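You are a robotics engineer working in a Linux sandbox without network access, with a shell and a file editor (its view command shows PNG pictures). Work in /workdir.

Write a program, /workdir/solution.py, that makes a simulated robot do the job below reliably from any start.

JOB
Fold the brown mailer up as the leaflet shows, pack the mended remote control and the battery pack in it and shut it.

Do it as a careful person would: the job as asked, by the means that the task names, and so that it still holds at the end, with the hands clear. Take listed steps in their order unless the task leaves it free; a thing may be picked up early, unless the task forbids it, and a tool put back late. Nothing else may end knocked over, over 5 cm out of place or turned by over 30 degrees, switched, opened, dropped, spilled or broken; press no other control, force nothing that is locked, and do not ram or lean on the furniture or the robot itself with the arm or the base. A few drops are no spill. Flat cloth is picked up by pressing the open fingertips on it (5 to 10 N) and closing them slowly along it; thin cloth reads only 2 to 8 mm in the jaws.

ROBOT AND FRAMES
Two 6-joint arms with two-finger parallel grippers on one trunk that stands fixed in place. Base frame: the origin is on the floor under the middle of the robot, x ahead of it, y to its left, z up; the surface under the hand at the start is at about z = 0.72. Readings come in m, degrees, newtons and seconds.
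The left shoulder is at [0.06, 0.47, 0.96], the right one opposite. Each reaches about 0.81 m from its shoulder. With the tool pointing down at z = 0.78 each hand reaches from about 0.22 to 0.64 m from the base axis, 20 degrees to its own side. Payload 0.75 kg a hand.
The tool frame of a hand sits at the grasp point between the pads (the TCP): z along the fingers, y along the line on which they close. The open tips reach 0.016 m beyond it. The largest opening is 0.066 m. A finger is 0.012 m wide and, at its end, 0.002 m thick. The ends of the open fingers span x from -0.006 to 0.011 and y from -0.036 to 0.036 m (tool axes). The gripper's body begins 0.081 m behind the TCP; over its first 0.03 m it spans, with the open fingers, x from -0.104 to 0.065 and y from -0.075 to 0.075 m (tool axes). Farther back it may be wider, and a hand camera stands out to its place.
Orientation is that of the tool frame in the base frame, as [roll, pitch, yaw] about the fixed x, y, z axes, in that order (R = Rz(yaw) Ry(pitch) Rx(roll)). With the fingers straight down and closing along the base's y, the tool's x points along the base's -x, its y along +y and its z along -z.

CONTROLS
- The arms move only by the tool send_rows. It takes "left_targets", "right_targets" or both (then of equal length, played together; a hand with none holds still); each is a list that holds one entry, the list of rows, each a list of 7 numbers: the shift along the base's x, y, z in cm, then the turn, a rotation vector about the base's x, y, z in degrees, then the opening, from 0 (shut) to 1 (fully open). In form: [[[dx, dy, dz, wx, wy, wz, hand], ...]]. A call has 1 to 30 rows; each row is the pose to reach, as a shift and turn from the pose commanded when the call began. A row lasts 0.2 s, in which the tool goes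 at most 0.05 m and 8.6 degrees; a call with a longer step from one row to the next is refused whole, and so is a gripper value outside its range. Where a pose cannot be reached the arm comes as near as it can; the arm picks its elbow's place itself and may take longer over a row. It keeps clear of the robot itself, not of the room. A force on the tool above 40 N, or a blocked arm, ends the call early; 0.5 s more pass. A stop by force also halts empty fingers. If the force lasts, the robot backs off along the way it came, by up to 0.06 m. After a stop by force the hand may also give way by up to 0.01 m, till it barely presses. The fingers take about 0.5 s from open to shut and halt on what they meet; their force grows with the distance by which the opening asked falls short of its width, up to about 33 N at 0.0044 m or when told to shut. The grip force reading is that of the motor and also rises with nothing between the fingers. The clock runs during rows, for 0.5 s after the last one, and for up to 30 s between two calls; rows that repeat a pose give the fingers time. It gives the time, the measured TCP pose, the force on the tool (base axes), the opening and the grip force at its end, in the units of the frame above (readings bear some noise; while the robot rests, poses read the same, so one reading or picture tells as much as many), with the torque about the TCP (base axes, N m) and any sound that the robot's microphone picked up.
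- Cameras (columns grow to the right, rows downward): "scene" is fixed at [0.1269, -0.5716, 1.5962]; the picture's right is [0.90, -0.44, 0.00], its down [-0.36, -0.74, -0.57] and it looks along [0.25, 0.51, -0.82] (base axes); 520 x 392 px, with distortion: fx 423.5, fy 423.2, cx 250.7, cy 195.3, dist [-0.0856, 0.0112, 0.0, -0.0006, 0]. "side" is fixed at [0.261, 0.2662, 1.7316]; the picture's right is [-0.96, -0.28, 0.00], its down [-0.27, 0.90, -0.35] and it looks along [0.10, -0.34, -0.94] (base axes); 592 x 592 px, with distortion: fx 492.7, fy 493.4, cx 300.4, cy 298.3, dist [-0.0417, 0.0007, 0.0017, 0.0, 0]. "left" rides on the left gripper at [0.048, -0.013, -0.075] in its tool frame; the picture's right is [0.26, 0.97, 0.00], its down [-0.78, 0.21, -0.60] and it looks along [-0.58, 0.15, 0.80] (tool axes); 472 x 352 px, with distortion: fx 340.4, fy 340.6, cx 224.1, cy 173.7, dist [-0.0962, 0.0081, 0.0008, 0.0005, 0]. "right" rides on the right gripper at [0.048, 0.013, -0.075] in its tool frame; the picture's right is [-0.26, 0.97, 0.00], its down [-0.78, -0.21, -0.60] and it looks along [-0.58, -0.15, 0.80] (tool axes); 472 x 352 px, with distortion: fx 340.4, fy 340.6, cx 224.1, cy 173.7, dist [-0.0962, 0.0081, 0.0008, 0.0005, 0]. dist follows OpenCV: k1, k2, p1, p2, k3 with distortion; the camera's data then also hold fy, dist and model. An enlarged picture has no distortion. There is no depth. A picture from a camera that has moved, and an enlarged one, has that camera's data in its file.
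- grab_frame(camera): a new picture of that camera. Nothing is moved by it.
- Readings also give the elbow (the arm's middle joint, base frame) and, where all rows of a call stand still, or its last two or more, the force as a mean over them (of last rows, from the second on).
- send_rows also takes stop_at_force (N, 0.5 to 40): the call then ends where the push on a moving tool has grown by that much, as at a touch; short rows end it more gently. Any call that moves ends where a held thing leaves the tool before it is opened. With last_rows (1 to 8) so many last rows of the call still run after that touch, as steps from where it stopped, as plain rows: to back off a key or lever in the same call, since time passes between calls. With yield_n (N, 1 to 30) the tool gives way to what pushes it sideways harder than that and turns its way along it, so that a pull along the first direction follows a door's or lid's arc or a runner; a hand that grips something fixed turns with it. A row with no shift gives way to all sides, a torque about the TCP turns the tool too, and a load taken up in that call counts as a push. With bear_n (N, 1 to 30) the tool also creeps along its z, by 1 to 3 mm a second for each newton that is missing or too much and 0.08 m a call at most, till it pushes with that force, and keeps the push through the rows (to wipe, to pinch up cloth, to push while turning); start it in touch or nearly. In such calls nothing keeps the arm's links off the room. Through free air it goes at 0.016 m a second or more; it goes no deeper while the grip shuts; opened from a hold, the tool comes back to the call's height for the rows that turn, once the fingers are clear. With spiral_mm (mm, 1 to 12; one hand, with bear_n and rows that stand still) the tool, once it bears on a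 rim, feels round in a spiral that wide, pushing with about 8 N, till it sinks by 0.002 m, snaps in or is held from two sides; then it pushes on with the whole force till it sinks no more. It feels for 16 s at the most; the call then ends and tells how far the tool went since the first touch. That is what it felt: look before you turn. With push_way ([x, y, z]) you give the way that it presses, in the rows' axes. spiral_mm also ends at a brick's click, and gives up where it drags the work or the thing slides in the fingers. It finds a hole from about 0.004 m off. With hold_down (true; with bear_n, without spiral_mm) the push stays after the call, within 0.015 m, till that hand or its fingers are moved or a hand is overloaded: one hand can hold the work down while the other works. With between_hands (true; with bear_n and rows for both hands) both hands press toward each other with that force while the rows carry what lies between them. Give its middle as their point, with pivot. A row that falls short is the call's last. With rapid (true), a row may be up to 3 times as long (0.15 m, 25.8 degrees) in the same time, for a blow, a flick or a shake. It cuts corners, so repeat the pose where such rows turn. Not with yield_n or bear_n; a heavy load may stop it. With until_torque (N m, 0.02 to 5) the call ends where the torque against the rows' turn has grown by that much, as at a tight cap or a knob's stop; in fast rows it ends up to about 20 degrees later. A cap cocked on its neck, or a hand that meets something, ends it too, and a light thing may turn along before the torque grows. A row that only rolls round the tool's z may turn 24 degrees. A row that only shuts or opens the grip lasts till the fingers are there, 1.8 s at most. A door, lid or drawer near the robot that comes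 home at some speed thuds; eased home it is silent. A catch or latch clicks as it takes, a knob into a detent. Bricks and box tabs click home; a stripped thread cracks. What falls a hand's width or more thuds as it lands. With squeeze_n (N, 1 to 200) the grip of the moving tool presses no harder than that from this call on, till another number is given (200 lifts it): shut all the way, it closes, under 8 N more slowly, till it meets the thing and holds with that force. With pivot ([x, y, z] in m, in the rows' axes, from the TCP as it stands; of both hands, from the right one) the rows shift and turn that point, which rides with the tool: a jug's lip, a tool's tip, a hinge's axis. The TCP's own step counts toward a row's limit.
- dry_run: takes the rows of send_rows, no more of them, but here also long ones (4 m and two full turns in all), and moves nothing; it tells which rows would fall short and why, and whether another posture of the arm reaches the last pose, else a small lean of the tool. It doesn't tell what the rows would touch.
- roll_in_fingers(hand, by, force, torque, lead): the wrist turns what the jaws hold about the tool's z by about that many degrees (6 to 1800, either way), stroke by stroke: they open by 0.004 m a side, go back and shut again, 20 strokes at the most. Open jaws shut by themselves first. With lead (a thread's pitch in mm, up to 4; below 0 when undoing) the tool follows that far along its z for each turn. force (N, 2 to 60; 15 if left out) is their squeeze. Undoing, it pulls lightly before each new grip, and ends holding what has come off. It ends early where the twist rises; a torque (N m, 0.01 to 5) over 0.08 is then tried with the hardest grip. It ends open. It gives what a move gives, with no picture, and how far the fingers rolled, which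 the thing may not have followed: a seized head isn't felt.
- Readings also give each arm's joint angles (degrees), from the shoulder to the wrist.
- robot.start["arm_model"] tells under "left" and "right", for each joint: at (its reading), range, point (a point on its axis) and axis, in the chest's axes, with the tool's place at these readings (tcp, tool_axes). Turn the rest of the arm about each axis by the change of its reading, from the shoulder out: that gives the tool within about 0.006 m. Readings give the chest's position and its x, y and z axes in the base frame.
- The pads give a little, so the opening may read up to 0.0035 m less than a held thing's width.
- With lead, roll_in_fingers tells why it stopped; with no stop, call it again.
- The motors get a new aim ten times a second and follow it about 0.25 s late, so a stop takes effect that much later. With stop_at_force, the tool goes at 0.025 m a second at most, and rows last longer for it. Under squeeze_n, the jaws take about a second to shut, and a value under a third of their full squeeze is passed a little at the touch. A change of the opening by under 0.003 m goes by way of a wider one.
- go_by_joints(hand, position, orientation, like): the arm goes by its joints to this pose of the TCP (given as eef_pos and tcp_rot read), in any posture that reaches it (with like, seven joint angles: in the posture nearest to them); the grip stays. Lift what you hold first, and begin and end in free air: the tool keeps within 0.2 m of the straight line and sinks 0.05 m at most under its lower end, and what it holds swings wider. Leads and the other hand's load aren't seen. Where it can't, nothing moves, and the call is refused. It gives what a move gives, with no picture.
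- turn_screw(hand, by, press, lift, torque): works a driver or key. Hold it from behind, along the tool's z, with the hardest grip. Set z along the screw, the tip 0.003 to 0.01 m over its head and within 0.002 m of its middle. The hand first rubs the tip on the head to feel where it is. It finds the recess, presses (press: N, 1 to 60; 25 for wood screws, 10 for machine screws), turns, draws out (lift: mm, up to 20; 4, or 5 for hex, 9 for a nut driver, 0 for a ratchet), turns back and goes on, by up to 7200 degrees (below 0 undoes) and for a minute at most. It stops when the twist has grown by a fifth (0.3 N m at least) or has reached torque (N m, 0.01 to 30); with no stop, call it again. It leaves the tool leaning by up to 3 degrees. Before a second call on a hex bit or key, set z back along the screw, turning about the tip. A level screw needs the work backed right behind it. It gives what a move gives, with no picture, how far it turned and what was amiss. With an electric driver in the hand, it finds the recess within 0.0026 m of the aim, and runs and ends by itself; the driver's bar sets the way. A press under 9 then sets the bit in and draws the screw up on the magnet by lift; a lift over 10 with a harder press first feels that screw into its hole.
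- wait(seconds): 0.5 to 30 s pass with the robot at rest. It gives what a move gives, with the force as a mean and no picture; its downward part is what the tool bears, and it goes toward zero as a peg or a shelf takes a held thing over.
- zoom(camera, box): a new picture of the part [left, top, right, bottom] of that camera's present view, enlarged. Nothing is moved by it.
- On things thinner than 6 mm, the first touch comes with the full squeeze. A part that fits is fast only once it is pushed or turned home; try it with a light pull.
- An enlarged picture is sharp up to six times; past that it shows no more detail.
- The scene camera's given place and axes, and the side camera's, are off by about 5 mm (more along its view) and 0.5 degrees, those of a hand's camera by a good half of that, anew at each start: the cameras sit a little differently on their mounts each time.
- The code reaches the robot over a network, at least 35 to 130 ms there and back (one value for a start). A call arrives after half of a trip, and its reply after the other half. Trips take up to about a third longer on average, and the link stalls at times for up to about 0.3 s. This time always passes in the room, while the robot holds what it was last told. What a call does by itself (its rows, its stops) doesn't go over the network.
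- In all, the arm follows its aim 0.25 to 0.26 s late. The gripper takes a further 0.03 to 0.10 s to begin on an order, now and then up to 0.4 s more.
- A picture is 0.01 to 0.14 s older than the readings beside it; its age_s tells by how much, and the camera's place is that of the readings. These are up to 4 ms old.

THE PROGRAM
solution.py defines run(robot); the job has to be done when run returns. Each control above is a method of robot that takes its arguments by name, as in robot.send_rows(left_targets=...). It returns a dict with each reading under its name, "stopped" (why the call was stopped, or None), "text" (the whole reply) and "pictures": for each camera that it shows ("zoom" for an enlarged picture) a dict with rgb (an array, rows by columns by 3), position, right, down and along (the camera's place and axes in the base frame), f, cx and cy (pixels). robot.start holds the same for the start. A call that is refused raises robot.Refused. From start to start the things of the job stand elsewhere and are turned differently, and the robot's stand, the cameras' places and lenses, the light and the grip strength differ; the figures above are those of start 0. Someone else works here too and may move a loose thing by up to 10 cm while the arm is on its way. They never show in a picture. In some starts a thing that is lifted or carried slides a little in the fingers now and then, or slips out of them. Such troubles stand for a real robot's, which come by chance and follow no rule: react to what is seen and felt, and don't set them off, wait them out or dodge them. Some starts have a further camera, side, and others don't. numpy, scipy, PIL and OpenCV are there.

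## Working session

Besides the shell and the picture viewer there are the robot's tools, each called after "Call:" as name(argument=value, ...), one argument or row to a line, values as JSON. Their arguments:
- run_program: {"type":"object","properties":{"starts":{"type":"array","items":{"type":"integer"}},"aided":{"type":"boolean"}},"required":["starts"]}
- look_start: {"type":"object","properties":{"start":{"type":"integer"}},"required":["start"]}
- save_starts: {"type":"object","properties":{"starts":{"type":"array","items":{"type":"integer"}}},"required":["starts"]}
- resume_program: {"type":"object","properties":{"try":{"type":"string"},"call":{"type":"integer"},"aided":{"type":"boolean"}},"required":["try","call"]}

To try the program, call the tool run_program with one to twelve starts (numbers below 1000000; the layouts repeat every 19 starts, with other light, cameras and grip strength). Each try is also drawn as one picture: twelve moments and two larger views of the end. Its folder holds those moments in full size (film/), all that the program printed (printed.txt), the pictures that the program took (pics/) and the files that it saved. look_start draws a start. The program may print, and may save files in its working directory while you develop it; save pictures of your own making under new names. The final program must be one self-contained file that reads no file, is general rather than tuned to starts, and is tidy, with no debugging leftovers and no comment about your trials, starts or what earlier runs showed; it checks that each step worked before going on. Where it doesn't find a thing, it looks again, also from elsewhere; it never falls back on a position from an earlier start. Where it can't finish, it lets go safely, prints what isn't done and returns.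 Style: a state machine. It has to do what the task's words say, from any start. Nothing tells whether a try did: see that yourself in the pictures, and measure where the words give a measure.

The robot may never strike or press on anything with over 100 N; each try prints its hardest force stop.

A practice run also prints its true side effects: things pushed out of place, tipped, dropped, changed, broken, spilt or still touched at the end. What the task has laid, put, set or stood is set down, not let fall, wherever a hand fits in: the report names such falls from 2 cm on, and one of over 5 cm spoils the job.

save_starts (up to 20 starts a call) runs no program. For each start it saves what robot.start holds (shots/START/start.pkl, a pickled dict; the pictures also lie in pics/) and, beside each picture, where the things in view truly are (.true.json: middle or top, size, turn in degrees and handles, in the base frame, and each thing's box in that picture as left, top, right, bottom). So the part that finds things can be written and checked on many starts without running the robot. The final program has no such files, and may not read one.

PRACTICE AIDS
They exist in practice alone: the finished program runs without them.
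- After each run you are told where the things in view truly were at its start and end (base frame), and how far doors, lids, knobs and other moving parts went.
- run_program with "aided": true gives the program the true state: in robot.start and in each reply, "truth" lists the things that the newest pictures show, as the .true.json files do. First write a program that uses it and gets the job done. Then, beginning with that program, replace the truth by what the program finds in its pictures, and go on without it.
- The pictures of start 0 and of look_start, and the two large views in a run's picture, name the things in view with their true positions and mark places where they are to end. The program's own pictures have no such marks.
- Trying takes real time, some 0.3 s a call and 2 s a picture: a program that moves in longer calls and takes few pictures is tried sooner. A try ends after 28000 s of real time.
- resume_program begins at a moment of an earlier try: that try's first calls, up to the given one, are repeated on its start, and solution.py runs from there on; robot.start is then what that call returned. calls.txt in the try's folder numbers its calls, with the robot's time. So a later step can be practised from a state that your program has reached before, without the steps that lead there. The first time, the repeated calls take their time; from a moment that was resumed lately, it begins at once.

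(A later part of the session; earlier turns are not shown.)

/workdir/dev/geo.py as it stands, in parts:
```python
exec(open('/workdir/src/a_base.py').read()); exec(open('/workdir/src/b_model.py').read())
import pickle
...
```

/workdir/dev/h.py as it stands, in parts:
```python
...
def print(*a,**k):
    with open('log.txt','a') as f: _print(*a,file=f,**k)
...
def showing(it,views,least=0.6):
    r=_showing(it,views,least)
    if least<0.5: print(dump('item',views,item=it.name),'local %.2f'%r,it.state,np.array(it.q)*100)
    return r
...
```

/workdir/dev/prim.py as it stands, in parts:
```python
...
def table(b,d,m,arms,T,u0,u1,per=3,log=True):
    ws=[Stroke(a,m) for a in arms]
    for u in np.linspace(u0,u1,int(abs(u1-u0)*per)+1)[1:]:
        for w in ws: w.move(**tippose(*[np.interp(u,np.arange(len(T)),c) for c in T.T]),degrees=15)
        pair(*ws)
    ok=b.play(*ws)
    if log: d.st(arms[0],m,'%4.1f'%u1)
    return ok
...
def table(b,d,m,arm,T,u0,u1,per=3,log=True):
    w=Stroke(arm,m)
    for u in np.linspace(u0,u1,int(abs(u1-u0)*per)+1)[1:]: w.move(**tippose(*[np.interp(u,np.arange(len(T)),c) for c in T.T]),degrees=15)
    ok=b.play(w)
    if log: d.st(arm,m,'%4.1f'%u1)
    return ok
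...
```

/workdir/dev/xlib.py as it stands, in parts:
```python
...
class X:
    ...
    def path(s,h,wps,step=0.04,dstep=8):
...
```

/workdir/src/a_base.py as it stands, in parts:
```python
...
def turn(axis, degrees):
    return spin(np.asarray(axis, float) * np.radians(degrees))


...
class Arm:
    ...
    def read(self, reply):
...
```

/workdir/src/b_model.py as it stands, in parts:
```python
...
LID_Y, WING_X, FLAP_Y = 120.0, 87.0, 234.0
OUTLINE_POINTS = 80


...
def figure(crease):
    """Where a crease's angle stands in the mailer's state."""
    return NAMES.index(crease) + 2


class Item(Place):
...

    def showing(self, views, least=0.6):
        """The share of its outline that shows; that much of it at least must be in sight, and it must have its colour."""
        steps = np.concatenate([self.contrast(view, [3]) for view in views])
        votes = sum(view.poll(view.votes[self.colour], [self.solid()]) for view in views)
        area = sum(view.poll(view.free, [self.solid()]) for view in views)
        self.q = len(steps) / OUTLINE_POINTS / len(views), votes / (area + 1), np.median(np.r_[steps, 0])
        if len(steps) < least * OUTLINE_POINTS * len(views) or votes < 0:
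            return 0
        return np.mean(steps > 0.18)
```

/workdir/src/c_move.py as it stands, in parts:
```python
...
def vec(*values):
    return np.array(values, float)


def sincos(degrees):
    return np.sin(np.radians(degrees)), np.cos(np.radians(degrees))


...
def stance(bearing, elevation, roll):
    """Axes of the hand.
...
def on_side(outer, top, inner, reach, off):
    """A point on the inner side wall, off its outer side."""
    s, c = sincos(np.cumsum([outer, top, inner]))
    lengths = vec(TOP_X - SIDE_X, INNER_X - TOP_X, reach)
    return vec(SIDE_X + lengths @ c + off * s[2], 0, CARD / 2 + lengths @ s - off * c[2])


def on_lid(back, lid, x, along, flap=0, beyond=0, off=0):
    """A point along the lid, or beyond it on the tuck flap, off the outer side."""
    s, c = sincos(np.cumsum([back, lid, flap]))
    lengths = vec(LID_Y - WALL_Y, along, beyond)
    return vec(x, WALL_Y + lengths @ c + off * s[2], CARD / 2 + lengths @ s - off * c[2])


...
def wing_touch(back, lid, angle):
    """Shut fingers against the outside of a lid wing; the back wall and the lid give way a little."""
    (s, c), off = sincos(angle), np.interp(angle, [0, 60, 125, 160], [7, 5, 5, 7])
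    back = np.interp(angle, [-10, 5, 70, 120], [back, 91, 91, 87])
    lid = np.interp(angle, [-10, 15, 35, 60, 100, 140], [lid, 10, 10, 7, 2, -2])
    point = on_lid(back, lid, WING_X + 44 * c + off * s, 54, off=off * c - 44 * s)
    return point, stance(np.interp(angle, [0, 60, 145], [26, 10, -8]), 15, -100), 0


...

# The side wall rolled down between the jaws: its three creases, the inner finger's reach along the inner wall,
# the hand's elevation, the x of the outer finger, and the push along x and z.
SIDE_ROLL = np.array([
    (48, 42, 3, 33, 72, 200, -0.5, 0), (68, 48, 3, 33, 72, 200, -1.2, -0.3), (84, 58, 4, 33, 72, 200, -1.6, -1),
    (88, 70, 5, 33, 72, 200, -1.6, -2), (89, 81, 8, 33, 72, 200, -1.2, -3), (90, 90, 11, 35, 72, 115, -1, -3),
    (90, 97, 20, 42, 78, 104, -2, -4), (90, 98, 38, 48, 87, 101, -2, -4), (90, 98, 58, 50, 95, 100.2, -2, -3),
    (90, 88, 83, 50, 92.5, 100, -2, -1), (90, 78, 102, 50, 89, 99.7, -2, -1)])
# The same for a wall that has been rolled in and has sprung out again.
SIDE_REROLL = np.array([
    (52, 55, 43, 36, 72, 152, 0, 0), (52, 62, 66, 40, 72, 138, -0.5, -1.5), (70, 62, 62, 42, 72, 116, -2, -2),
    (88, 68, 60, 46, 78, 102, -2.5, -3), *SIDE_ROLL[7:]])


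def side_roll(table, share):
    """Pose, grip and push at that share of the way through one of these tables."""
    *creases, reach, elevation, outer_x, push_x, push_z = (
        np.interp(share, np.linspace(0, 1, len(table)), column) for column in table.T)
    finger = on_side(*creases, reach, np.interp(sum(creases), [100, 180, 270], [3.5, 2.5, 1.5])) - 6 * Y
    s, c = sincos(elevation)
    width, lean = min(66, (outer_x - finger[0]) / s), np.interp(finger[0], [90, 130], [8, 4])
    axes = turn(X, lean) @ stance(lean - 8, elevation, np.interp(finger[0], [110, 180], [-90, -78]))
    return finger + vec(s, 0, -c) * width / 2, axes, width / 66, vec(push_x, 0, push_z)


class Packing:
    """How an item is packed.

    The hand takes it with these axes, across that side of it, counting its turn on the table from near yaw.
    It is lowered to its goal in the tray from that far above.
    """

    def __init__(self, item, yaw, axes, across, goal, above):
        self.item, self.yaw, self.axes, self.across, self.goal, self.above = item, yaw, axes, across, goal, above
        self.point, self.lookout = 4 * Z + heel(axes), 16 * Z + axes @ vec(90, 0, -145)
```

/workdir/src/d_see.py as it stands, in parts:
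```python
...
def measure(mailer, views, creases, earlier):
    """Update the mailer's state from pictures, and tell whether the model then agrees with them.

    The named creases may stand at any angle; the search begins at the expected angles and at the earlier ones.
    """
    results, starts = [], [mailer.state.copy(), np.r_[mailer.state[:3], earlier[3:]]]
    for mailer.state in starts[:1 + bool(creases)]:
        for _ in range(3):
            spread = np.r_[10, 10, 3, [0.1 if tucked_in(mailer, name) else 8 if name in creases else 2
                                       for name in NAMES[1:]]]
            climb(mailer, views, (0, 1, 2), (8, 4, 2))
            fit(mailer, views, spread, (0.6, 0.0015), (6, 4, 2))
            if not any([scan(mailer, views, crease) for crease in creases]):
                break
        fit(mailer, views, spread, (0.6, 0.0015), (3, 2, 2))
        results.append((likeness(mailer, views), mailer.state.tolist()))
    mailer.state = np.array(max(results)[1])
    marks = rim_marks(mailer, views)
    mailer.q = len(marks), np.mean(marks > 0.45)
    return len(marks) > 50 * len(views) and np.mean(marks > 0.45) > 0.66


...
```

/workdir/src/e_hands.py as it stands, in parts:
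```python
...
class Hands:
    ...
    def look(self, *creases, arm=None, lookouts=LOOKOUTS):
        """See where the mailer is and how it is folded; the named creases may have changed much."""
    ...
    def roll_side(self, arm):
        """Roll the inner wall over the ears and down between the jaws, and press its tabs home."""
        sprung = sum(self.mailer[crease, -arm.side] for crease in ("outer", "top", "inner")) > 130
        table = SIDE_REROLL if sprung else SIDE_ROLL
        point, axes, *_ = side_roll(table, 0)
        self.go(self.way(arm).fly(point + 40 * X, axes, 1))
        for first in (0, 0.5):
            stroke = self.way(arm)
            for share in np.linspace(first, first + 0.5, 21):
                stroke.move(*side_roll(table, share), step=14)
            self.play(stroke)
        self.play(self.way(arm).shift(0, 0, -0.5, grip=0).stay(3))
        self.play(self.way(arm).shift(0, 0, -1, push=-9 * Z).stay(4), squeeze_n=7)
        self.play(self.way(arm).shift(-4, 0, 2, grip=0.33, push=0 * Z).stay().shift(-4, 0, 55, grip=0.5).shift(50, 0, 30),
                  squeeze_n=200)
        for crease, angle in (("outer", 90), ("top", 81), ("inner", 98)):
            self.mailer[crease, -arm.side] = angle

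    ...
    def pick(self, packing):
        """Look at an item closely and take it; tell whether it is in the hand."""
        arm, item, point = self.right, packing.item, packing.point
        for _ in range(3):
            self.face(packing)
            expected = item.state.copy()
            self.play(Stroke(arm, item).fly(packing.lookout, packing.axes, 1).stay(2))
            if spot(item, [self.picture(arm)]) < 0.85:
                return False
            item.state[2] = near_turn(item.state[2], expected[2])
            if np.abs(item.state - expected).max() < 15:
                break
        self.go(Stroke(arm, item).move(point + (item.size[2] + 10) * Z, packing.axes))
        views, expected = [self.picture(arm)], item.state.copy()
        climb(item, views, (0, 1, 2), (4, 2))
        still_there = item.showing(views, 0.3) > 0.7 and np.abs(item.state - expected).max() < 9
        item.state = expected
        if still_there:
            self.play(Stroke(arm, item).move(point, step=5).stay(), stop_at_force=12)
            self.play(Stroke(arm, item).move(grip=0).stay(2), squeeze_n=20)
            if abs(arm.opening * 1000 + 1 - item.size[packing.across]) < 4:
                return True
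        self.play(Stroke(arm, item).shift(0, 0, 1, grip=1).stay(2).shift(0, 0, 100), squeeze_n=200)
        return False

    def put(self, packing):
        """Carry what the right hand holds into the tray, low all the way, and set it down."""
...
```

```bash
cd /workdir && cat src/f_job.py src/z_run.py dev/h.py dev/mk2.py; cat /tmp/x1.py
```

```text
# ---------------------------------------------------------------- the job

FLAT_PLACE, WORK_PLACE = vec(315, 0, -90), vec(385, 0, -90)
PINCH_TILTS = (-2.5, -3.2, -2.0)
EARS = [(name, side) for side in (1, -1) for name in ("back ear", "front ear")]


class Job(Hands):
    """A state machine: each state does one thing, looks at the result and names the next state."""

    def __init__(self, robot):
        super().__init__(robot)
        self.attempts, self.tabs = Counter(), Counter()
        self.unpacked = [
            Packing(Item("remote control", "dark", 128, 42, 16), 0, stance(0, 76, 180), 1,
                    vec(0, -10, 0), vec(0, -24, 68)),
            Packing(Item("battery pack", "yellow", 56, 34, 16), 90, turn(X, 25) @ stance(0, 90, -90), 0,
                    vec(0, 33, 0), vec(0, -35, 70))]

    def attempt(self, what, limit=4):
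        """Count an attempt and tell its number, from 0; give up after the limit."""
        self.attempts[what] += 1
        if self.attempts[what] > limit:
            raise GiveUp("could not " + what)
        return self.attempts[what] - 1

    def tilt(self, what):
        return PINCH_TILTS[self.attempt(what, 6) % len(PINCH_TILTS)]

    def off(self, place, distance, degrees):
        away = self.mailer.state[:3] - place
        return np.linalg.norm(away[:2]) > distance or abs(away[2]) > degrees

    def bring_to(self, place, distance=12, degrees=4):
        while self.off(place, distance, degrees):
            self.attempt("slide the mailer into place", 18)
            flat_sides = max(self.mailer["outer", side] for side in (1, -1)) < 12
            (self.slide if flat_sides else self.tow)(place)
            self.look()

    def begin(self):
        self.attempt("find the flat mailer", 3)
        self.survey()
        self.look()
        return "side creases"

    def side_creases(self):
        self.bring_to(FLAT_PLACE, 8, 3)
        arms = [arm for arm in (self.right, self.left) if self.mailer["top", -arm.side] < 9]
        if not arms:
            return "lid up"
        self.pinch_up(arms[0], SIDE_PINCH, self.tilt("lift the %s side" % arms[0].name), 50, (13, 12))
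        self.mailer["top", -arms[0].side] = 12
        self.look(("top", -arms[0].side))
        return "side creases"

    def lid_up(self):
        if self.mailer["back"] > 28:
            return "front wall"
        self.bring_to(FLAT_PLACE, 8, 3)
        self.raise_back(self.tilt("lift the lid off the table"))
        self.look("back", "lid")
        return "lid up"

    def front_wall(self):
        if self.mailer["front"] > 78:
            return "back wall"
        self.bring_to(WORK_PLACE, 10, 3)
        if self.mailer["front"] < 8.5:
            self.pinch_up(self.right, FRONT_PINCH, self.tilt("lift the front wall"), 46, (10, 8))
            self.mailer["front"] = 13
        else:
            self.attempt("fold the front wall up")
            self.fold_front()
        self.look("front", ("front ear", 1), ("front ear", -1))
        return "front wall"

    def back_wall(self):
        if self.mailer["back"] > (84 if self.attempts["fold the back wall up"] < 2 else 78):
            return "ears"
        self.bring_to(WORK_PLACE)
        self.attempt("fold the back wall up")
        self.fold_back()
        self.look("back", "lid", ("back ear", 1), ("back ear", -1))
        return "back wall"

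    def ears(self):
        for arm in (self.right, self.left):
            ends = [end for end, name in ((1, "back ear"), (-1, "front ear")) if self.mailer[name, -arm.side] < 76]
            if ends:
                self.bring_to(WORK_PLACE)
                self.attempt("fold the %s ears in" % arm.name)
                self.hold_side(self.other(arm))
                for end in ends:
                    self.fold_ear(arm, end)
                self.play(self.lifting(self.other(arm)))
                self.look("front", "back", ("back ear", -arm.side), ("front ear", -arm.side))
                return "ears"
        return "walls upright"

    def walls_upright(self):
        leaning = [wall for wall in ("front", "back") if self.mailer[wall] < 84]
        if not leaning or self.attempt("set the walls upright", 99) >= 2:
            return "side walls"
        self.bring_to(WORK_PLACE)
        self.hold_side(self.right)
        if "front" in leaning:
            self.right_front(self.left)
        if "back" in leaning:
            self.right_back(self.left)
        self.play(self.lifting(self.right))
        self.look("front", "back")
        return "walls upright"

    def side_walls(self):
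        for arm in (self.right, self.left):
            creases = [(name, -arm.side) for name in ("outer", "top", "inner")]
            if self.mailer[creases[0]] > 80:
                if self.tabs[arm.name] >= 2 or self.attempt("press the %s tabs home" % arm.name, 99) >= 2:
                    continue
                clicks = self.body.clicks
                self.press_side(arm)
            else:
                self.bring_to(WORK_PLACE, 22, 7)
                self.attempt("lock the %s side wall" % arm.name)
                self.clamp(self.other(arm), 45, 10)
                if self.mailer[creases[0]] < 30:
                    self.raise_side(arm)
                    self.look(*creases, arm=arm)
                clicks = self.body.clicks
                if self.mailer[creases[0]] >= 30:
                    self.roll_side(arm)
                self.unclamp(self.other(arm))
            self.tabs[arm.name] += self.body.clicks - clicks
            self.look(*creases)
            return "side walls"
        return "pack"

    def pack(self):
        if not self.unpacked:
            return "lid flaps"
        packing = self.unpacked[0]
        item = packing.item
        self.attempt("pack the " + item.name, 7)
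        self.bring_to(WORK_PLACE, 25, 8)
        self.find(item)
        packed = self.inside(item)
        if not packed and self.pick(packing):
            self.put(packing)
            self.look()
            climb(item, self.views, (0, 1, 2), (8, 4, 2))
            packed = item.showing(self.views, 0.4) > 0.55 and self.inside(item)
        if packed:
            self.unpacked.pop(0)
        return "pack"

    def lid_flaps(self):
        for arm in (self.right, self.left):
            wing, flap = ("wing", -arm.side), arm is self.right and self.mailer["flap"] < 40
            if flap or self.mailer[wing] < 80:
                self.bring_to(WORK_PLACE, 16, 6)
                self.attempt("fold the lid's flaps with the %s hand" % arm.name)
                self.clamp(self.other(arm), -45, 14)
                if flap:
                    self.fold_flap(arm)
                if self.mailer[wing] < 80:
                    self.fold_wing(arm)
                self.unclamp(self.other(arm))
                self.look(wing, "flap")
                return "lid flaps"
        return "shut"

    def shut(self):
        if self.mailer["lid"] > 84:
            return None
        if self.mailer["lid"] < 20:
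            self.bring_to(WORK_PLACE, 15, 5)
        self.attempt("shut the lid")
        self.shut_lid()
        self.look("lid", "flap", ("wing", 1), ("wing", -1), lookouts=LOW_LOOKOUTS)
        return "shut"

    def recover(self):
        self.attempt("go on after mishaps", 8)
        self.body.carrying = False
        self.let_go()
        self.look(*NAMES[1:])

    def run(self, state="begin"):
        upset = False
        try:
            while state:
                try:
                    if upset:
                        self.recover()
                    upset = False
                    state = getattr(self, state.replace(" ", "_"))()
                except (Trouble, self.robot.Refused) as trouble:
                    print("%s: %s" % (state, trouble))
                    upset = True
            print("The mailer is folded, packed and shut.")
        except GiveUp as reason:
            print("Not done: %s; the steps from '%s' on are left." % (reason, state))


def run(robot):
    Job(robot).run()

# ======== development harness
import pickle, time, base64, traceback, zlib
from PIL import Image
np.set_printoptions(precision=1,suppress=True,linewidth=170)
_print=print
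def print(*a,**k):
    with open('log.txt','a') as f: _print(*a,file=f,**k)
TN={'front':'front wall','back':'back wall','lid':'lid','flap':'tuck flap'}
for s_,n_ in ((1,'right'),(-1,'left')):
    for a_,b_ in (('front ear','front ear'),('back ear','back ear'),('wing','lid wing'),('outer','outer wall'),('top','wall top'),('inner','inner wall')): TN[a_,s_]=n_+' '+b_
def short(n): return n if isinstance(n,str) else ('R' if n[1]>0 else 'L')+''.join(w[0] for w in n[0].split())
class D: T={}; fresh=set(); gauge=np.zeros(3); calls=0; k=0; job=None; marks=0; pics={}; cpu=0
def upd(r):
    for t in r.get('truth',[]) or []: n=t['name'].replace('brown mailer ',''); D.T[n]=t; D.fresh.add(n)
def to_mine(x,y,yaw):
    p=turn(Z,D.gauge[2])[:2,:2]@[x-330,y]+[330,0]+D.gauge[:2]; return np.r_[p,yaw+D.gauge[2]]
def truth(like):
    m=Mailer(0,0,0); m.state[3:]=like[3:]; known=np.zeros(len(like),bool); known[:3]=True
    for k,n in TN.items():
        if n in D.fresh: m[k]=D.T[n]['now']; known[figure(k)]=True
    Rb=turn(Z,D.T['brown mailer']['yaw'])
    for k,c,sg in (('front','front ear',1),('back','back ear',-1),('lid','wing',-1)):
        v=[q*np.array(D.T[TN[c,q]]['axis'])@Rb for q in (1,-1) if TN[c,q] in D.fresh]
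        if v and not known[figure(k)] and (k!='lid' or known[figure('back')]):
            v=np.mean(v,0); m[k]=(np.degrees(np.arctan2(sg*v[2],-v[1]))+90)%360-90-(m['back'] if k=='lid' else 0); known[figure(k)]=True
    F=m.frames(); A=[[0,0]]; B=[D.T['brown mailer']['centre'][:2]]
    for k,n in TN.items():
        i=q=NAMES.index(k); ok=True
        while q: ok&=known[q+2]; q=PARENT[q]
        if not ok or n not in D.fresh or not isinstance(k,str) and k[0] not in('outer','top','inner'): continue
        A.append((F[0][i]@HINGE[i]+F[1][i])[:2]); B.append(D.T[n]['pivot'][:2])
        P=OUTLINES[i]; c=np.r_[(P.min(0)+P.max(0))/2,1.5]
        if k in('front','back','lid') or k[0] in('outer','top'): A.append((F[0][i]@c+F[1][i])[:2]); B.append(D.T[n]['centre'][:2])
    A=np.array(A);B=np.array(B)*1000; a=A-A.mean(0); b=B-B.mean(0); y0=np.radians(D.T['brown mailer']['yaw'])
    yaw=np.arctan2((a[:,0]*b[:,1]-a[:,1]*b[:,0]).sum()+1000*np.sin(y0),(a*b).sum()+1000*np.cos(y0))
    m.state[:3]=to_mine(*(B.mean(0)-rot_z(yaw)[:2,:2]@A.mean(0)),np.degrees(yaw)); return m.state,known
class Spy:
    def __init__(s,r):
        s.r=r; s.start=dict(r.start); s.Refused=r.Refused; upd(r.start)
        if STATE: s.start['pictures']={n:dict(right=X,down=Y,along=Z,position=X) for n in HANDS}
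    def __getattr__(s,n):
        def f(**k):
            D.calls+=1
            if n not in('grab_frame','zoom'): D.fresh=set()
            r=getattr(s.r,n)(**k); upd(r)
            if r.get('stopped'): print('   STOP',r['stopped'][:75])
            for line in r.get('text','').split('\n'):
                if any(w in line.lower() for w in ('click','thud','sound','crack','heard','short','reach')): print('   TEXT',line[:200])
            return r
        return f
_init=View.__init__
def init(s,p,arm=None):
    _init(s,p,arm); s.raw=(p,pickle.loads(pickle.dumps(arm.__dict__)) if arm else None)
View.__init__=init
def dump(kind,views,**more):
    D.k+=1; name='%s%02d'%(kind,D.k)
    raws=[(dict(p,rgb=cv2.imencode('.png',p['rgb'])[1].tobytes()),a) for p,a in (v.raw for v in views)]
    pickle.dump(dict(views=raws,T=D.T,fresh=D.fresh,gauge=D.gauge,**more),open(name+'.pkl','wb')); return name
def show(st,known=None,ref=None,lim=3):
    return ' '.join('%s=%.0f'%(short(n),st[figure(n)]) for n in NAMES[1:] if (known is None or known[figure(n)]) and abs(st[figure(n)]-(0 if ref is None else ref[figure(n)]))>=lim)
_measure=measure
def measure(m,views,creases,earlier):
    before=m.state.copy(); t0=time.process_time(); ok=_measure(m,views,creases,earlier); got=m.state.copy(); cpu=time.process_time()-t0
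    if 'brown mailer' not in D.T:
        name=dump('look',views,before=before,creases=creases,got=got,earlier=earlier); print(name,'%.0fs'%D.job.body.reply['clock'],ok,got[:3],show(got,ref=D.last,lim=2.5)); D.last=got; return ok
    tr,known=truth(got); name=dump('look',views,before=before,creases=creases,truth=tr,known=known,got=got,earlier=earlier)
    want=np.array([n in creases and len(creases)<8 for n in NAMES[1:]]); e=got-tr
    print(name,'%.0fs'%D.job.body.reply['clock'],tr[:3],show(tr,known,np.where(np.r_[0,0,0,want],-999,D.last),2.5),'| err',e[:3],show(e,known,lim=3.5),'q%.2f'%m.q[1],'' if ok else 'NOT OK')
    D.last=np.where(known,tr,D.last)
    if TRUST: m.state[:]=np.where(known,tr,before); return True
    return ok
D.last=np.zeros(19)
_spot=spot
def spot(it,views):
    ok=_spot(it,views); t=[x for n,x in D.T.items() if it.name in n]
    if not t: print(dump('item',views,item=it.name),ok,it.state); return ok
    t=t[0]; tr=to_mine(*np.array(t['centre'][:2])*1000,t['yaw']+90*(it.colour=='dark')); e=it.state-tr; e[2]=(e[2]+90)%180-90
    print(dump('item',views,item=it.name,truth=tr),it.name[:6],'%.2f'%ok,tr,'z',t['centre'][2],'err',e,it.size[2],np.array(it.q)*100)
    if TRUST: it.state[:]=tr; return 1
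    return ok
_showing=Item.showing
def showing(it,views,least=0.6):
    r=_showing(it,views,least)
    if least<0.5: print(dump('item',views,item=it.name),'local %.2f'%r,it.state,np.array(it.q)*100)
    return r
Item.showing=showing
_survey=Hands.survey
def survey(s):
    views=_survey(s)
    if 'brown mailer' in D.T:
        tr=truth(s.mailer.state)[0]; D.gauge=np.r_[0,0,s.mailer.state[2]-tr[2]]; D.gauge[:2]=s.mailer.state[:2]-to_mine(*tr[:3])[:2]
    print(dump('survey',views,got=s.mailer.state),'gauge',D.gauge,[np.degrees(a.offsets) for a in s.arms]); return views
Hands.survey=survey
def mark(job,state):
    D.marks+=1; S=dict(arms={a.name:a.__dict__ for a in job.arms},mailer=job.mailer.state,attempts=job.attempts,tabs=job.tabs,unpacked=len(job.unpacked),state=state,gauge=D.gauge,last=D.last,clock=job.body.reply['clock'],calls=D.calls)
    pickle.dump(S,open('mark%02d.pkl'%D.marks,'wb')); print('-- m%d %s (call %d)'%(D.marks,state,D.calls)) if state!=D.state else None; D.state=state
    if state==STOP_AT: raise SystemExit
D.state=None
for n_ in 'begin side_creases lid_up front_wall back_wall ears walls_upright side_walls pack lid_flaps shut'.split():
    def w_(s,f=getattr(Job,n_),n=n_): mark(s,n); return f(s)
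    setattr(Job,n_,w_)
def note(job,arm,tag=''):
    w=job.way(arm); tr,known=truth(job.mailer.state); F=w.frame
    print('    ',tag,arm.name[0],'miss',arm.miss()@F*1000,'F',arm.force@F,'op %.1f'%(arm.opening*1000),'box',tr[:3]-job.mailer.state[:3],show(tr,known,job.mailer.state,4))
_play=Body.play
def play(s,*ways,**o):
    _play(s,*ways,**o); st=[f for f in traceback.extract_stack() if f.name in NOTES]
    if st and 'brown mailer' in D.T and not any(f.name in('settle','go','stand_back','resume') for f in traceback.extract_stack()): note(D.job,ways[0].arm,'%s:%d'%(st[-1].name,st[-1].lineno))
Body.play=play
def setup(robot):
    job=D.job=Job(Spy(robot)); state='begin'
    if STATE:
        S=pickle.loads(base64.b64decode(STATE))
        for a in job.arms: a.__dict__.update(S['arms'][a.name])
        job.mailer.state[:]=S['mailer']; job.last_seen=job.mailer.state.copy(); job.tabs=S.get('tabs',Counter(left=2,right=2)); job.attempts=S['attempts']; job.unpacked=job.unpacked[2-S['unpacked']:]; state=S['state']; D.gauge=S['gauge']; D.last=S['last']; D.calls=S['calls']
    return job,state
def run(robot):
    job,state=setup(robot)
    try: job.run(state)
    except SystemExit: pass
    except Exception: print(traceback.format_exc())
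    _print(open('log.txt').read().strip().split('\n')[-1][:200])
def adopt(robot,state,**angles):
    job,_=setup(robot); job.attempts=Counter(); job.tabs=Counter()
    for a in job.arms:
        a.read(robot.start); a.goal=a.q.copy(); a.push=np.zeros(3); a.trim=np.zeros(6); a.lost=True; a.grip=min(1,a.opening/0.066)
    for a in job.arms: job.body.regain(a)
    job.stand_back(*job.arms); [job.picture(a) for a in (None,*job.arms)]
    job.mailer.state[:]=truth(job.mailer.state)[0]; job.last_seen=job.mailer.state.copy(); job.look(); return job
def fin(f):
    def run(robot):
        try: f(robot)
        except SystemExit: pass
        except Exception: print(traceback.format_exc())
        _print(open('log.txt').read())
    return run
import sys,glob,base64,pickle,re
# mk2.py [TRUST=1] [STOP_AT='x'] [NOTES=[..]] [FROM='run/mark'] [EXTRA='file']
o=dict(TRUST=0,STOP_AT=None,NOTES=[],FROM=None,EXTRA=None)
for a in sys.argv[1:]: k,v=a.split('=',1); o[k]=v.split(',') if k=='NOTES' else int(v) if k=='TRUST' else v
src=''.join(open(f).read() for f in sorted(glob.glob('/workdir/src/[a-y]_*.py'))); st=''
if o['FROM']:
    r,st,k=o['FROM'].split('/'); D='/workdir/runs/%03d_start%s'%(int(r),st); raw=open(D+'/mark%02d.pkl'%int(k),'rb').read(); st=base64.b64encode(raw).decode(); S=pickle.loads(raw)
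    print(D.split('/')[-1],S['state'],'clock',S['clock'],[l.strip()[:40] for l in open(D+'/calls.txt') if l.split()[0].isdigit() and abs(int(l.split()[0])-S['calls'])<=1],'call',S['calls'])
s=src+'\nSTATE=%r\n'%st+''.join('%s=%r\n'%(k,o[k]) for k in ('TRUST','STOP_AT','NOTES'))+open('/workdir/dev/h.py').read()+(open(o['EXTRA']).read() if o['EXTRA'] else '')
compile(s,'solution.py','exec'); open('/workdir/solution.py','w').write(s)
good=Hands.roll_side
def bad(self, arm):
        point, axes, *_ = side_roll(SIDE_ROLL,0)
        self.go(self.way(arm).fly(point + 40 * X, axes, 1))
        for first,last in ((0, 5),(5,9.3)):
            stroke = self.way(arm)
            for stage in np.linspace(first, last, 21):
                stroke.move(*side_roll(SIDE_ROLL,stage/10), step=14)
            self.play(stroke)
        self.body.wait(5)
        self.play(self.way(arm).shift(-4, 0, 2, grip=0.45, push=0 * Z).stay().shift(-4, 0, 55, grip=0.5).shift(50, 0, 30),
                  squeeze_n=200)
@fin
def run(robot):
    job=adopt(robot,'side walls')
    for k in range(2):
        Hands.roll_side=bad; job.side_walls(); Hands.roll_side=good; job.side_walls()
```

```bash
cd /workdir
python3 - <<'E'
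import re
p='/workdir/src/c_move.py'; s=open(p).read()
a=s.index('# The side wall rolled down between the jaws'); b=s.index('class Packing:')
s=s[:a]+'''# The side wall rolled down between the jaws: its three creases, the inner finger's reach along the inner wall,
# the hand's elevation and roll, the x of the outer finger, and the push along x and z.
SIDE_ROLL = np.array([
    (48, 42, 3, 33, 72, -83, 200, -0.5, 0), (68, 48, 3, 33, 72, -90, 200, -1.2, -0.3),
    (84, 58, 4, 33, 72, -90, 200, -1.6, -1), (88, 70, 5, 33, 72, -90, 200, -1.6, -2),
    (89, 81, 8, 33, 72, -90, 200, -1.2, -3), (90, 90, 11, 35, 72, -90, 115, -1, -3),
    (90, 97, 20, 42, 78, -90, 104, -2, -4), (90, 98, 38, 48, 87, -90, 101, -2, -4),
    (90, 98, 58, 50, 95, -90, 100.2, -2, -3), (90, 88, 83, 50, 92.5, -90, 100, -2, -1),
    (90, 78, 102, 50, 89, -90, 99.7, -2, -1)])
# The same for a wall that has been rolled in and has sprung out again: the outer finger sets it upright first.
SIDE_REROLL = np.array([
    (52, 55, 40, 26, 67, -70, 200, 0, 0), (52, 55, 58, 46, 67, -70, 142, 0, 0),
    (70, 55, 44, 46, 68, -74, 120, -2.5, 1), (90, 55, 30, 44, 71, -82, 100, -3, 0),
    (90, 60, 50, 45, 77, -90, 100.5, -3, -2.5), (90, 72, 64, 48, 85, -90, 100.5, -2, -3.5),
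    (90, 86, 70, 50, 94, -90, 100.2, -2, -3), *SIDE_ROLL[9:]])


def side_roll(table, share):
    """Pose, grip and push at that share of the way through one of these tables."""
    *creases, reach, elevation, roll, outer_x, push_x, push_z = (
        np.interp(share, np.linspace(0, 1, len(table)), column) for column in table.T)
    finger = on_side(*creases, reach, np.interp(sum(creases), [100, 180, 270], [3.5, 2.5, 1.5])) - 6 * Y
    (s, c), slant = sincos(elevation), -sincos(roll)[0]
    width, lean = min(66 * slant, (outer_x - finger[0]) / s), np.interp(finger[0], [90, 130], [8, 4])
    axes = turn(X, lean) @ stance(lean - 8, elevation, roll)
    return finger + vec(s, 0, -c) * width / 2, axes, width / slant / 66, vec(push_x, 0, push_z)


'''+s[b:]
s=s.replace("point = on_lid(back, lid, WING_X + 44 * c + off * s, 54, off=off * c - 44 * s)","point = on_lid(back, lid, WING_X + 39 * c + off * s, 60, off=off * c - 39 * s)")
s=s.replace("[0, 5.3, 5.3, 3.7]) if rest < 30 else \\\n        3.7 * bending","[0, 5.9, 5.9, 4.1]) if rest < 30 else \\\n        4.1 * bending")
open(p,'w').write(s)
p='/workdir/src/d_see.py'; s=open(p).read()
old=s[s.index('    The named creases may stand at any angle;'):s.index('        for _ in range(3):\n            spread')]
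new='''    The named creases may stand at any angle. The search begins at the expected angles, at the earlier ones,
    and at those of a side wall that has sprung out.
    """
    results, starts = [], [mailer.state.copy(), np.r_[mailer.state[:3], earlier[3:]]][:1 + bool(creases)]
    for side in (1, -1):
        if ("outer", side) in creases:
            starts.append(mailer.state.copy())
            starts[-1][[figure((name, side)) for name in SIDE_CREASES]] = 52
    for mailer.state in starts:
'''
s=s.replace(old,new)
s=s.replace('def showing(self, views, least=0.6)','def showing(self, views, least=0.75)')
open(p,'w').write(s)
p='/workdir/src/b_model.py'; s=open(p).read()
s=s.replace('def showing(self, views, least=0.6)','def showing(self, views, least=0.75)')
s=s.replace("OUTLINE_POINTS = 80\n","SIDE_CREASES = (\"outer\", \"top\", \"inner\")\nOUTLINE_POINTS = 80\n")
open(p,'w').write(s)
p='/workdir/src/e_hands.py'; s=open(p).read()
s=s.replace('for crease in ("outer", "top", "inner")) > 130','for crease in SIDE_CREASES) > 130')
s=s.replace('''for crease, angle in (("outer", 90), ("top", 81), ("inner", 98)):''','''for crease, angle in zip(SIDE_CREASES, (90, 81, 98)):''')
open(p,'w').write(s)
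p='/workdir/src/f_job.py'; s=open(p).read()
s=s.replace('for name in ("outer", "top", "inner")]','for name in SIDE_CREASES]')
s=s.replace('''EARS = [(name, side) for side in (1, -1) for name in ("back ear", "front ear")]''','''LID_FLAPS = [("wing", 1), ("wing", -1), "flap"]''')
s=s.replace('''            self.put(packing)
            self.look()''','''            self.put(packing)
            self.look(*LID_FLAPS)''')
s=s.replace('self.look(wing, "flap")','self.look(*LID_FLAPS)')
s=s.replace('''self.look("lid", "flap", ("wing", 1), ("wing", -1), lookouts''','''self.look("lid", *LID_FLAPS, lookouts''')
open(p,'w').write(s)
E
sed -i 's/def showing(it,views,least=0.6)/def showing(it,views,least=0.75)/' dev/h.py
grep -n EARS src/*.py; cat dev/dry3.py; cat dev/lib.py; cat dev/dry2.py | head -60
python3 - <<'E'
import sys; sys.path.insert(0,'/workdir/dev')
from lib import *
np.set_printoptions(precision=1,suppress=True)
for T in (SIDE_ROLL,SIDE_REROLL):
  for sh in np.linspace(0,1,len(T)):
    p,ax,g,pu=side_roll(T,sh); y=ax[:,1]*np.sign(ax[0,1]); print('A',p-y*g*33,'B',p+y*g*33,'w %.0f'%(g*66))
E
```

```text
# dry3.py state  dist deg : dry run from a state with the box off by up to the tolerance
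import sys; A=sys.argv; __name__='x'; exec(open('/workdir/dev/dry2.py').read())
st=A[1]; d,a=float(A[2]),float(A[3]); only=eval(A[4]) if A[4:] else None
def mkset(off):
    def setup(job):
        m=job.mailer; m.state[:3]=WORK_PLACE+off; job.bring_to=lambda *a:None; order=['ears','side walls','pack','lid flaps','shut','retry']; n=order.index(st)
        m['front']=m['back']=86; m['lid']=3
        for s in (1,-1):
            m['top',s]=12
            if n>0: m['front ear',s]=m['back ear',s]=88
            if n>1: m['outer',s],m['top',s],m['inner',s]=90,81,98; m['front']=89
            if n>3: m['wing',s]=87; m['flap']=55
        if n>4: m['lid']=54; m['back']=91
        job.tabs.update(left=2,right=2); job.stand_back(*job.arms)
    return setup
for off in [(d,0,a),(d,0,-a),(-d,0,a),(-d,0,-a),(0,d,a),(0,d,-a),(0,-d,a),(0,-d,-a)]:
    print(off,end=' '); dry(0,(0,0,0),2,only,mkset(np.array(off)),st.replace('retry','shut'))
import glob,pickle,json,time,sys,os
for f in sorted(glob.glob('/workdir/src/[a-y]_*.py')): exec(compile(open(f).read(),f,'exec'))
sys.path.insert(0,'/workdir/dev'); from mont import mont
np.set_printoptions(precision=1,suppress=True,linewidth=190)
def overlay(v,m,scale=2):
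    im=cv2.resize(v.rgb[...,::-1].copy(),None,fx=scale,fy=scale,interpolation=cv2.INTER_CUBIC)
    im=np.clip(255*(im/255.)**0.75,0,255).astype(np.uint8)
    pts,panel,tg,nr,w=v.matches(m.frames(),2); px=v.project(pts)
    for p,t,ww in zip(px,tg,w):
        ok=ww>0 and np.linalg.norm(p-t)<1.5
        cv2.circle(im,tuple(np.round((p+0.5)*scale-0.5).astype(int).tolist()),1,((0,255,0) if ww>0.5 else (255,255,0)) if ok else (0,0,255),-1)
    return im
# dry run of the production moves: perfect arms; reach, slab, table, card, hand-hand
exec(open('/workdir/dev/lib.py').read()); import traceback
g=open('/workdir/dev/geo.py').read(); exec(g[g.index('def boxpts'):])
from scipy.spatial import cKDTree
EXEMPT={'raise_back':'back lid flap wing','fold_front':'front','fold_back':'back lid flap wing','fold_ear':'ear','right_front':'front','right_back':'back','raise_side':'outer top inner ear','roll_side':'outer top inner ear','clamp':'front','unclamp':'front','fold_flap':'flap','fold_wing':'wing','shut_lid':'lid flap wing back','pinch_up':'top inner'}
def short(n): return n if isinstance(n,str) else ('R' if n[1]>0 else 'L')+''.join(w[0] for w in n[0].split())
def dry(k,off=(0,0,0),lim=6,only=None,setup=None,state='begin'):
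    class Rb: start=pickle.load(open('/workdir/shots/%d/start.pkl'%k,'rb')); Refused=KeyError
    t=json.load(open(glob.glob('/workdir/shots/%d/pics/*scene.true.json'%k)[0])); t=t if isinstance(t,list) else t.get('things',t)
    for f in glob.glob('/workdir/shots/%d/pics/*.true.json'%k): u=json.load(open(f)); t+=u if isinstance(u,list) else u['things']
    T={x['name']:x for x in t}; secs=[0]; seen=set()
    def play(s,*ways,**o):
        n=max(len(w.rows) for w in ways); secs[0]+=0.2*n+0.6; worst={}; st=[f for f in traceback.extract_stack() if f.filename.endswith(('e_hands.py','f_job.py'))]; fn=[f.name for f in st]
        ex=' '.join(EXEMPT.get(f,'') for f in fn).split(); m=job.mailer; FR=m.frames()
        def put(k,v,i,l=''):
            if k not in worst or v<worst[k][0]: worst[k]=(round(float(v)),i,str(l))
        for w in ways: w.stay(n-len(w.rows))
        for i in range(n):
            for w in ways: a=w.arm; a.q=a.goal=w.rows[i][0]; a.grip=w.rows[i][1]; a.push=w.rows[i][2]; a.opening=0.066*a.grip
            if only and not set(only)&set(fn): continue
            C={}
            for h,a in s.arms.items(): tip,R=a.pose(); P,L=handpts(66*a.grip,-a.side); C[h]=tip*1000+P@R.T,L
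            for w in ways:
                a=w.arm; P,L=C[a.name]; h=a.name[0]; q=a.q
                put(h+'room',np.degrees(min((q-JOINT_LOW).min(),(JOINT_HIGH-q).min(),abs(q[4]),q[2]-0.3)),i,np.degrees(q).round())
                mm=(L!='tip')&(L!='fing'); z=P[mm,2]-720; put(h+'table',z.min(),i,L[mm][z.argmin()])
                kk=np.maximum(P[:,0]-185,P[:,2]-840); put(h+'slab',kk.min(),i,L[kk.argmin()])
                for name,Rp,tp,poly in zip(NAMES,*FR,OUTLINES):
                    if abs(Rp[2,2]-1)<1e-3 and tp[2]<725 or any(z in str(name) for z in ex): continue
                    p=(P-tp)@Rp; mm=(np.abs(p[:,2]-1.5)<9)&(L!='tip')
                    if mm.any(): sd=polyd(p[mm,:2],poly); dd=np.hypot(np.maximum(sd,0),p[mm,2]-1.5)-1.5; put(h+':'+short(name),dd.min()+4,i,L[mm][dd.argmin()])
            D=cKDTree(C['left'][0]).query(C['right'][0][::2])[0]; put('hands',D.min()-4-20*('survey' in fn),i,C['right'][1][::2][D.argmin()])
        if s.__dict__.get('width') and a.grip==0: a.opening=s.width/1000
        if fn[-1]=='nip': ways[0].arm.opening=0.06
        bad={k:v for k,v in worst.items() if v[0]<lim}; key=(st[-1].lineno,tuple(bad))
        if bad and key not in seen: seen.add(key); print(k,'>'.join(fn[1:]),st[-1].lineno,'of',n,bad)
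    Body.play=play; Body.regain=Body.take=Body.settle=lambda s,*a,**k:None; Body.wait=lambda s,t:secs.__setitem__(0,secs[0]+t)
    job=Job(Rb); job.picture=lambda arm=None:None; first=[1]; G=globals()
    def measure(m,v,c,e):
        if m['front']>80 and first: first.pop(); m.state[:3]+=off; 
        if m['back ear',-1]>80 and m['front']==86: m['front']=m['back']=80
        job.body.width=0; job.tabs.update(left=2,right=2); return True
    def search(m,*a): x=T['brown mailer']; m.state[:3]=*np.array(x['centre'][:2])*1000,x['yaw']
    def spot(it,v): x=[T[n] for n in T if it.name in n][0]; it.state[:]=*np.array(x['centre'][:2])*1000,x['yaw']+90*(it.colour=='dark'); job.body.width=it.size[it.colour=='dark']; return True
    Item.showing=lambda *a:1; G.update(climb=lambda *a:0,measure=measure,search=search,spot=spot,fit=lambda *a,**k:None)
    def rec(): traceback.print_exc(limit=-4); raise GiveUp('dry')
    job.recover=lambda:(_ for _ in ()).throw(GiveUp('dry'))
    add=Way.add
    def add2(s,q):
        try: add0(s,q)
        except Trouble: print(k,'UNREACHABLE',[(f.name,f.lineno) for f in traceback.extract_stack() if f.filename.endswith(('e_hands.py','f_job.py'))][1:],None if q is None else np.degrees(q),np.degrees(s.q)); raise
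    Way.add=add2
    if setup: setup(job)
    job.run(state); print(k,'%.0f s'%secs[0])
add0=Way.add
if __name__=='__main__':
    for k in eval(sys.argv[1]): dry(k,*[eval(a) for a in sys.argv[2:]])
A [141.3  -0.8  87.2] B [199.7 -11.2  67.2] w 63
A [105.1  -6.3  94.7] B [167.8  -5.7  74.3] w 66
A [73.6 -7.4 87.3] B [136.4  -4.6  67.1] w 66
A [63.4 -7.4 77.3] B [126.1  -4.6  57.1] w 66
A [59.8 -7.4 67.4] B [122.5  -4.6  47.2] w 66
A [56.7 -7.3 58.3] B [115.   -4.7  39.5] w 61
A [53.1 -6.8 44.7] B [104.   -5.2  34. ] w 52
A [56.8 -6.2 28.6] B [101.   -5.8  26.3] w 44
A [69.6 -5.8 16.8] B [100.2  -6.2  19.5] w 31
A [82.1 -5.9 13.8] B [100.   -6.1  14.6] w 18
A [90.1 -6.  14.1] B [99.7 -6.  13.9] w 10
A [114.2   5.2  73.9] B [170.3 -17.2  47.3] w 66
A [90.2  2.6 72. ] B [142.  -14.6  47.3] w 60
A [70.6  0.2 76.8] B [120.  -12.2  55. ] w 55
A [49.1 -3.5 73.4] B [100.   -8.5  55. ] w 54
A [49.3 -6.8 52.7] B [100.5  -5.2  41. ] w 53
A [57.1 -6.3 31.6] B [100.5  -5.7  27.8] w 44
A [69.6 -5.9 18.2] B [100.2  -6.1  20.3] w 31
A [82.1 -5.9 13.8] B [100.   -6.1  14.6] w 18
A [90.1 -6.  14.1] B [99.7 -6.  13.9] w 10
```

```bash
cd /workdir && python3 - <<'E'
p='/workdir/src/c_move.py'; s=open(p).read()
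s=s.replace("(70, 55, 44, 46, 68, -74, 120, -2.5, 1), (90, 55, 30, 44, 71, -82, 100, -3, 0),","(70, 55, 44, 46, 68, -70, 121, -2.5, 1), (90, 55, 30, 44, 71, -72, 101, -3, 0),")
s=s.replace("(90, 60, 50, 45, 77, -90, 100.5, -3, -2.5), (90, 72, 64, 48, 85, -90, 100.5, -2, -3.5),","(90, 60, 50, 45, 77, -78, 101, -3, -2.5), (90, 72, 64, 48, 85, -85, 100.5, -2, -3.5),")
open(p,'w').write(s)
s=open('/workdir/dev/dry3.py').read()
s=s.replace("        if n>4:","        if SPRUNG:\n            for s in (1,-1): m['outer',s]=m['top',s]=m['inner',s]=52\n        if n>4:").replace("st=A[1];","SPRUNG=A[1]=='sprung'; st=A[1].replace('sprung','side walls');")
open('/workdir/dev/dry3.py','w').write(s)
E
python3 dev/dry3.py sprung 15 5 "['roll_side']" 2>&1 | cut -c1-260; python3 dev/dry3.py 'lid flaps' 12 4 "['fold_wing']" 2>&1 | cut -c1-260; python3 dev/mk2.py FROM=78/0/15 NOTES=roll_side EXTRA=/tmp/x1.py
```

```text
(15.0, 0, 5.0) 0 UNREACHABLE [('shut', 181), ('shut_lid', 400)] [ 26.4  70.7  33.1  79.1  92.1 145.9] [ 24.3  68.1  38.2  78.4  93.5 143.1]
shut: the right arm cannot reach there
Not done: dry; the steps from 'shut' on are left.
0 189 s
(15.0, 0, -5.0) 0 UNREACHABLE [('shut', 181), ('shut_lid', 400)] [ -26.4   70.7   33.1  -79.1   92.1 -145.9] [ -24.3   68.1   38.2  -78.4   93.5 -143.1]
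shut: the left arm cannot reach there
Not done: dry; the steps from 'shut' on are left.
0 189 s
(-15.0, 0, 5.0) The mailer is folded, packed and shut.
0 217 s
(-15.0, 0, -5.0) The mailer is folded, packed and shut.
0 217 s
(0, 15.0, 5.0) The mailer is folded, packed and shut.
0 217 s
(0, 15.0, -5.0) The mailer is folded, packed and shut.
0 218 s
(0, -15.0, 5.0) The mailer is folded, packed and shut.
0 217 s
(0, -15.0, -5.0) The mailer is folded, packed and shut.
0 217 s
(12.0, 0, 4.0) The mailer is folded, packed and shut.
0 106 s
(12.0, 0, -4.0) The mailer is folded, packed and shut.
0 107 s
(-12.0, 0, 4.0) The mailer is folded, packed and shut.
0 106 s
(-12.0, 0, -4.0) The mailer is folded, packed and shut.
0 107 s
(0, 12.0, 4.0) The mailer is folded, packed and shut.
0 106 s
(0, 12.0, -4.0) The mailer is folded, packed and shut.
0 107 s
(0, -12.0, 4.0) The mailer is folded, packed and shut.
0 107 s
(0, -12.0, -4.0) The mailer is folded, packed and shut.
0 107 s
078_start0 walls_upright clock 329.0 ['148 329.1 s grab_frame', '149 329.2 s grab_frame', '150 332.1 s send_rows'] call 149
```

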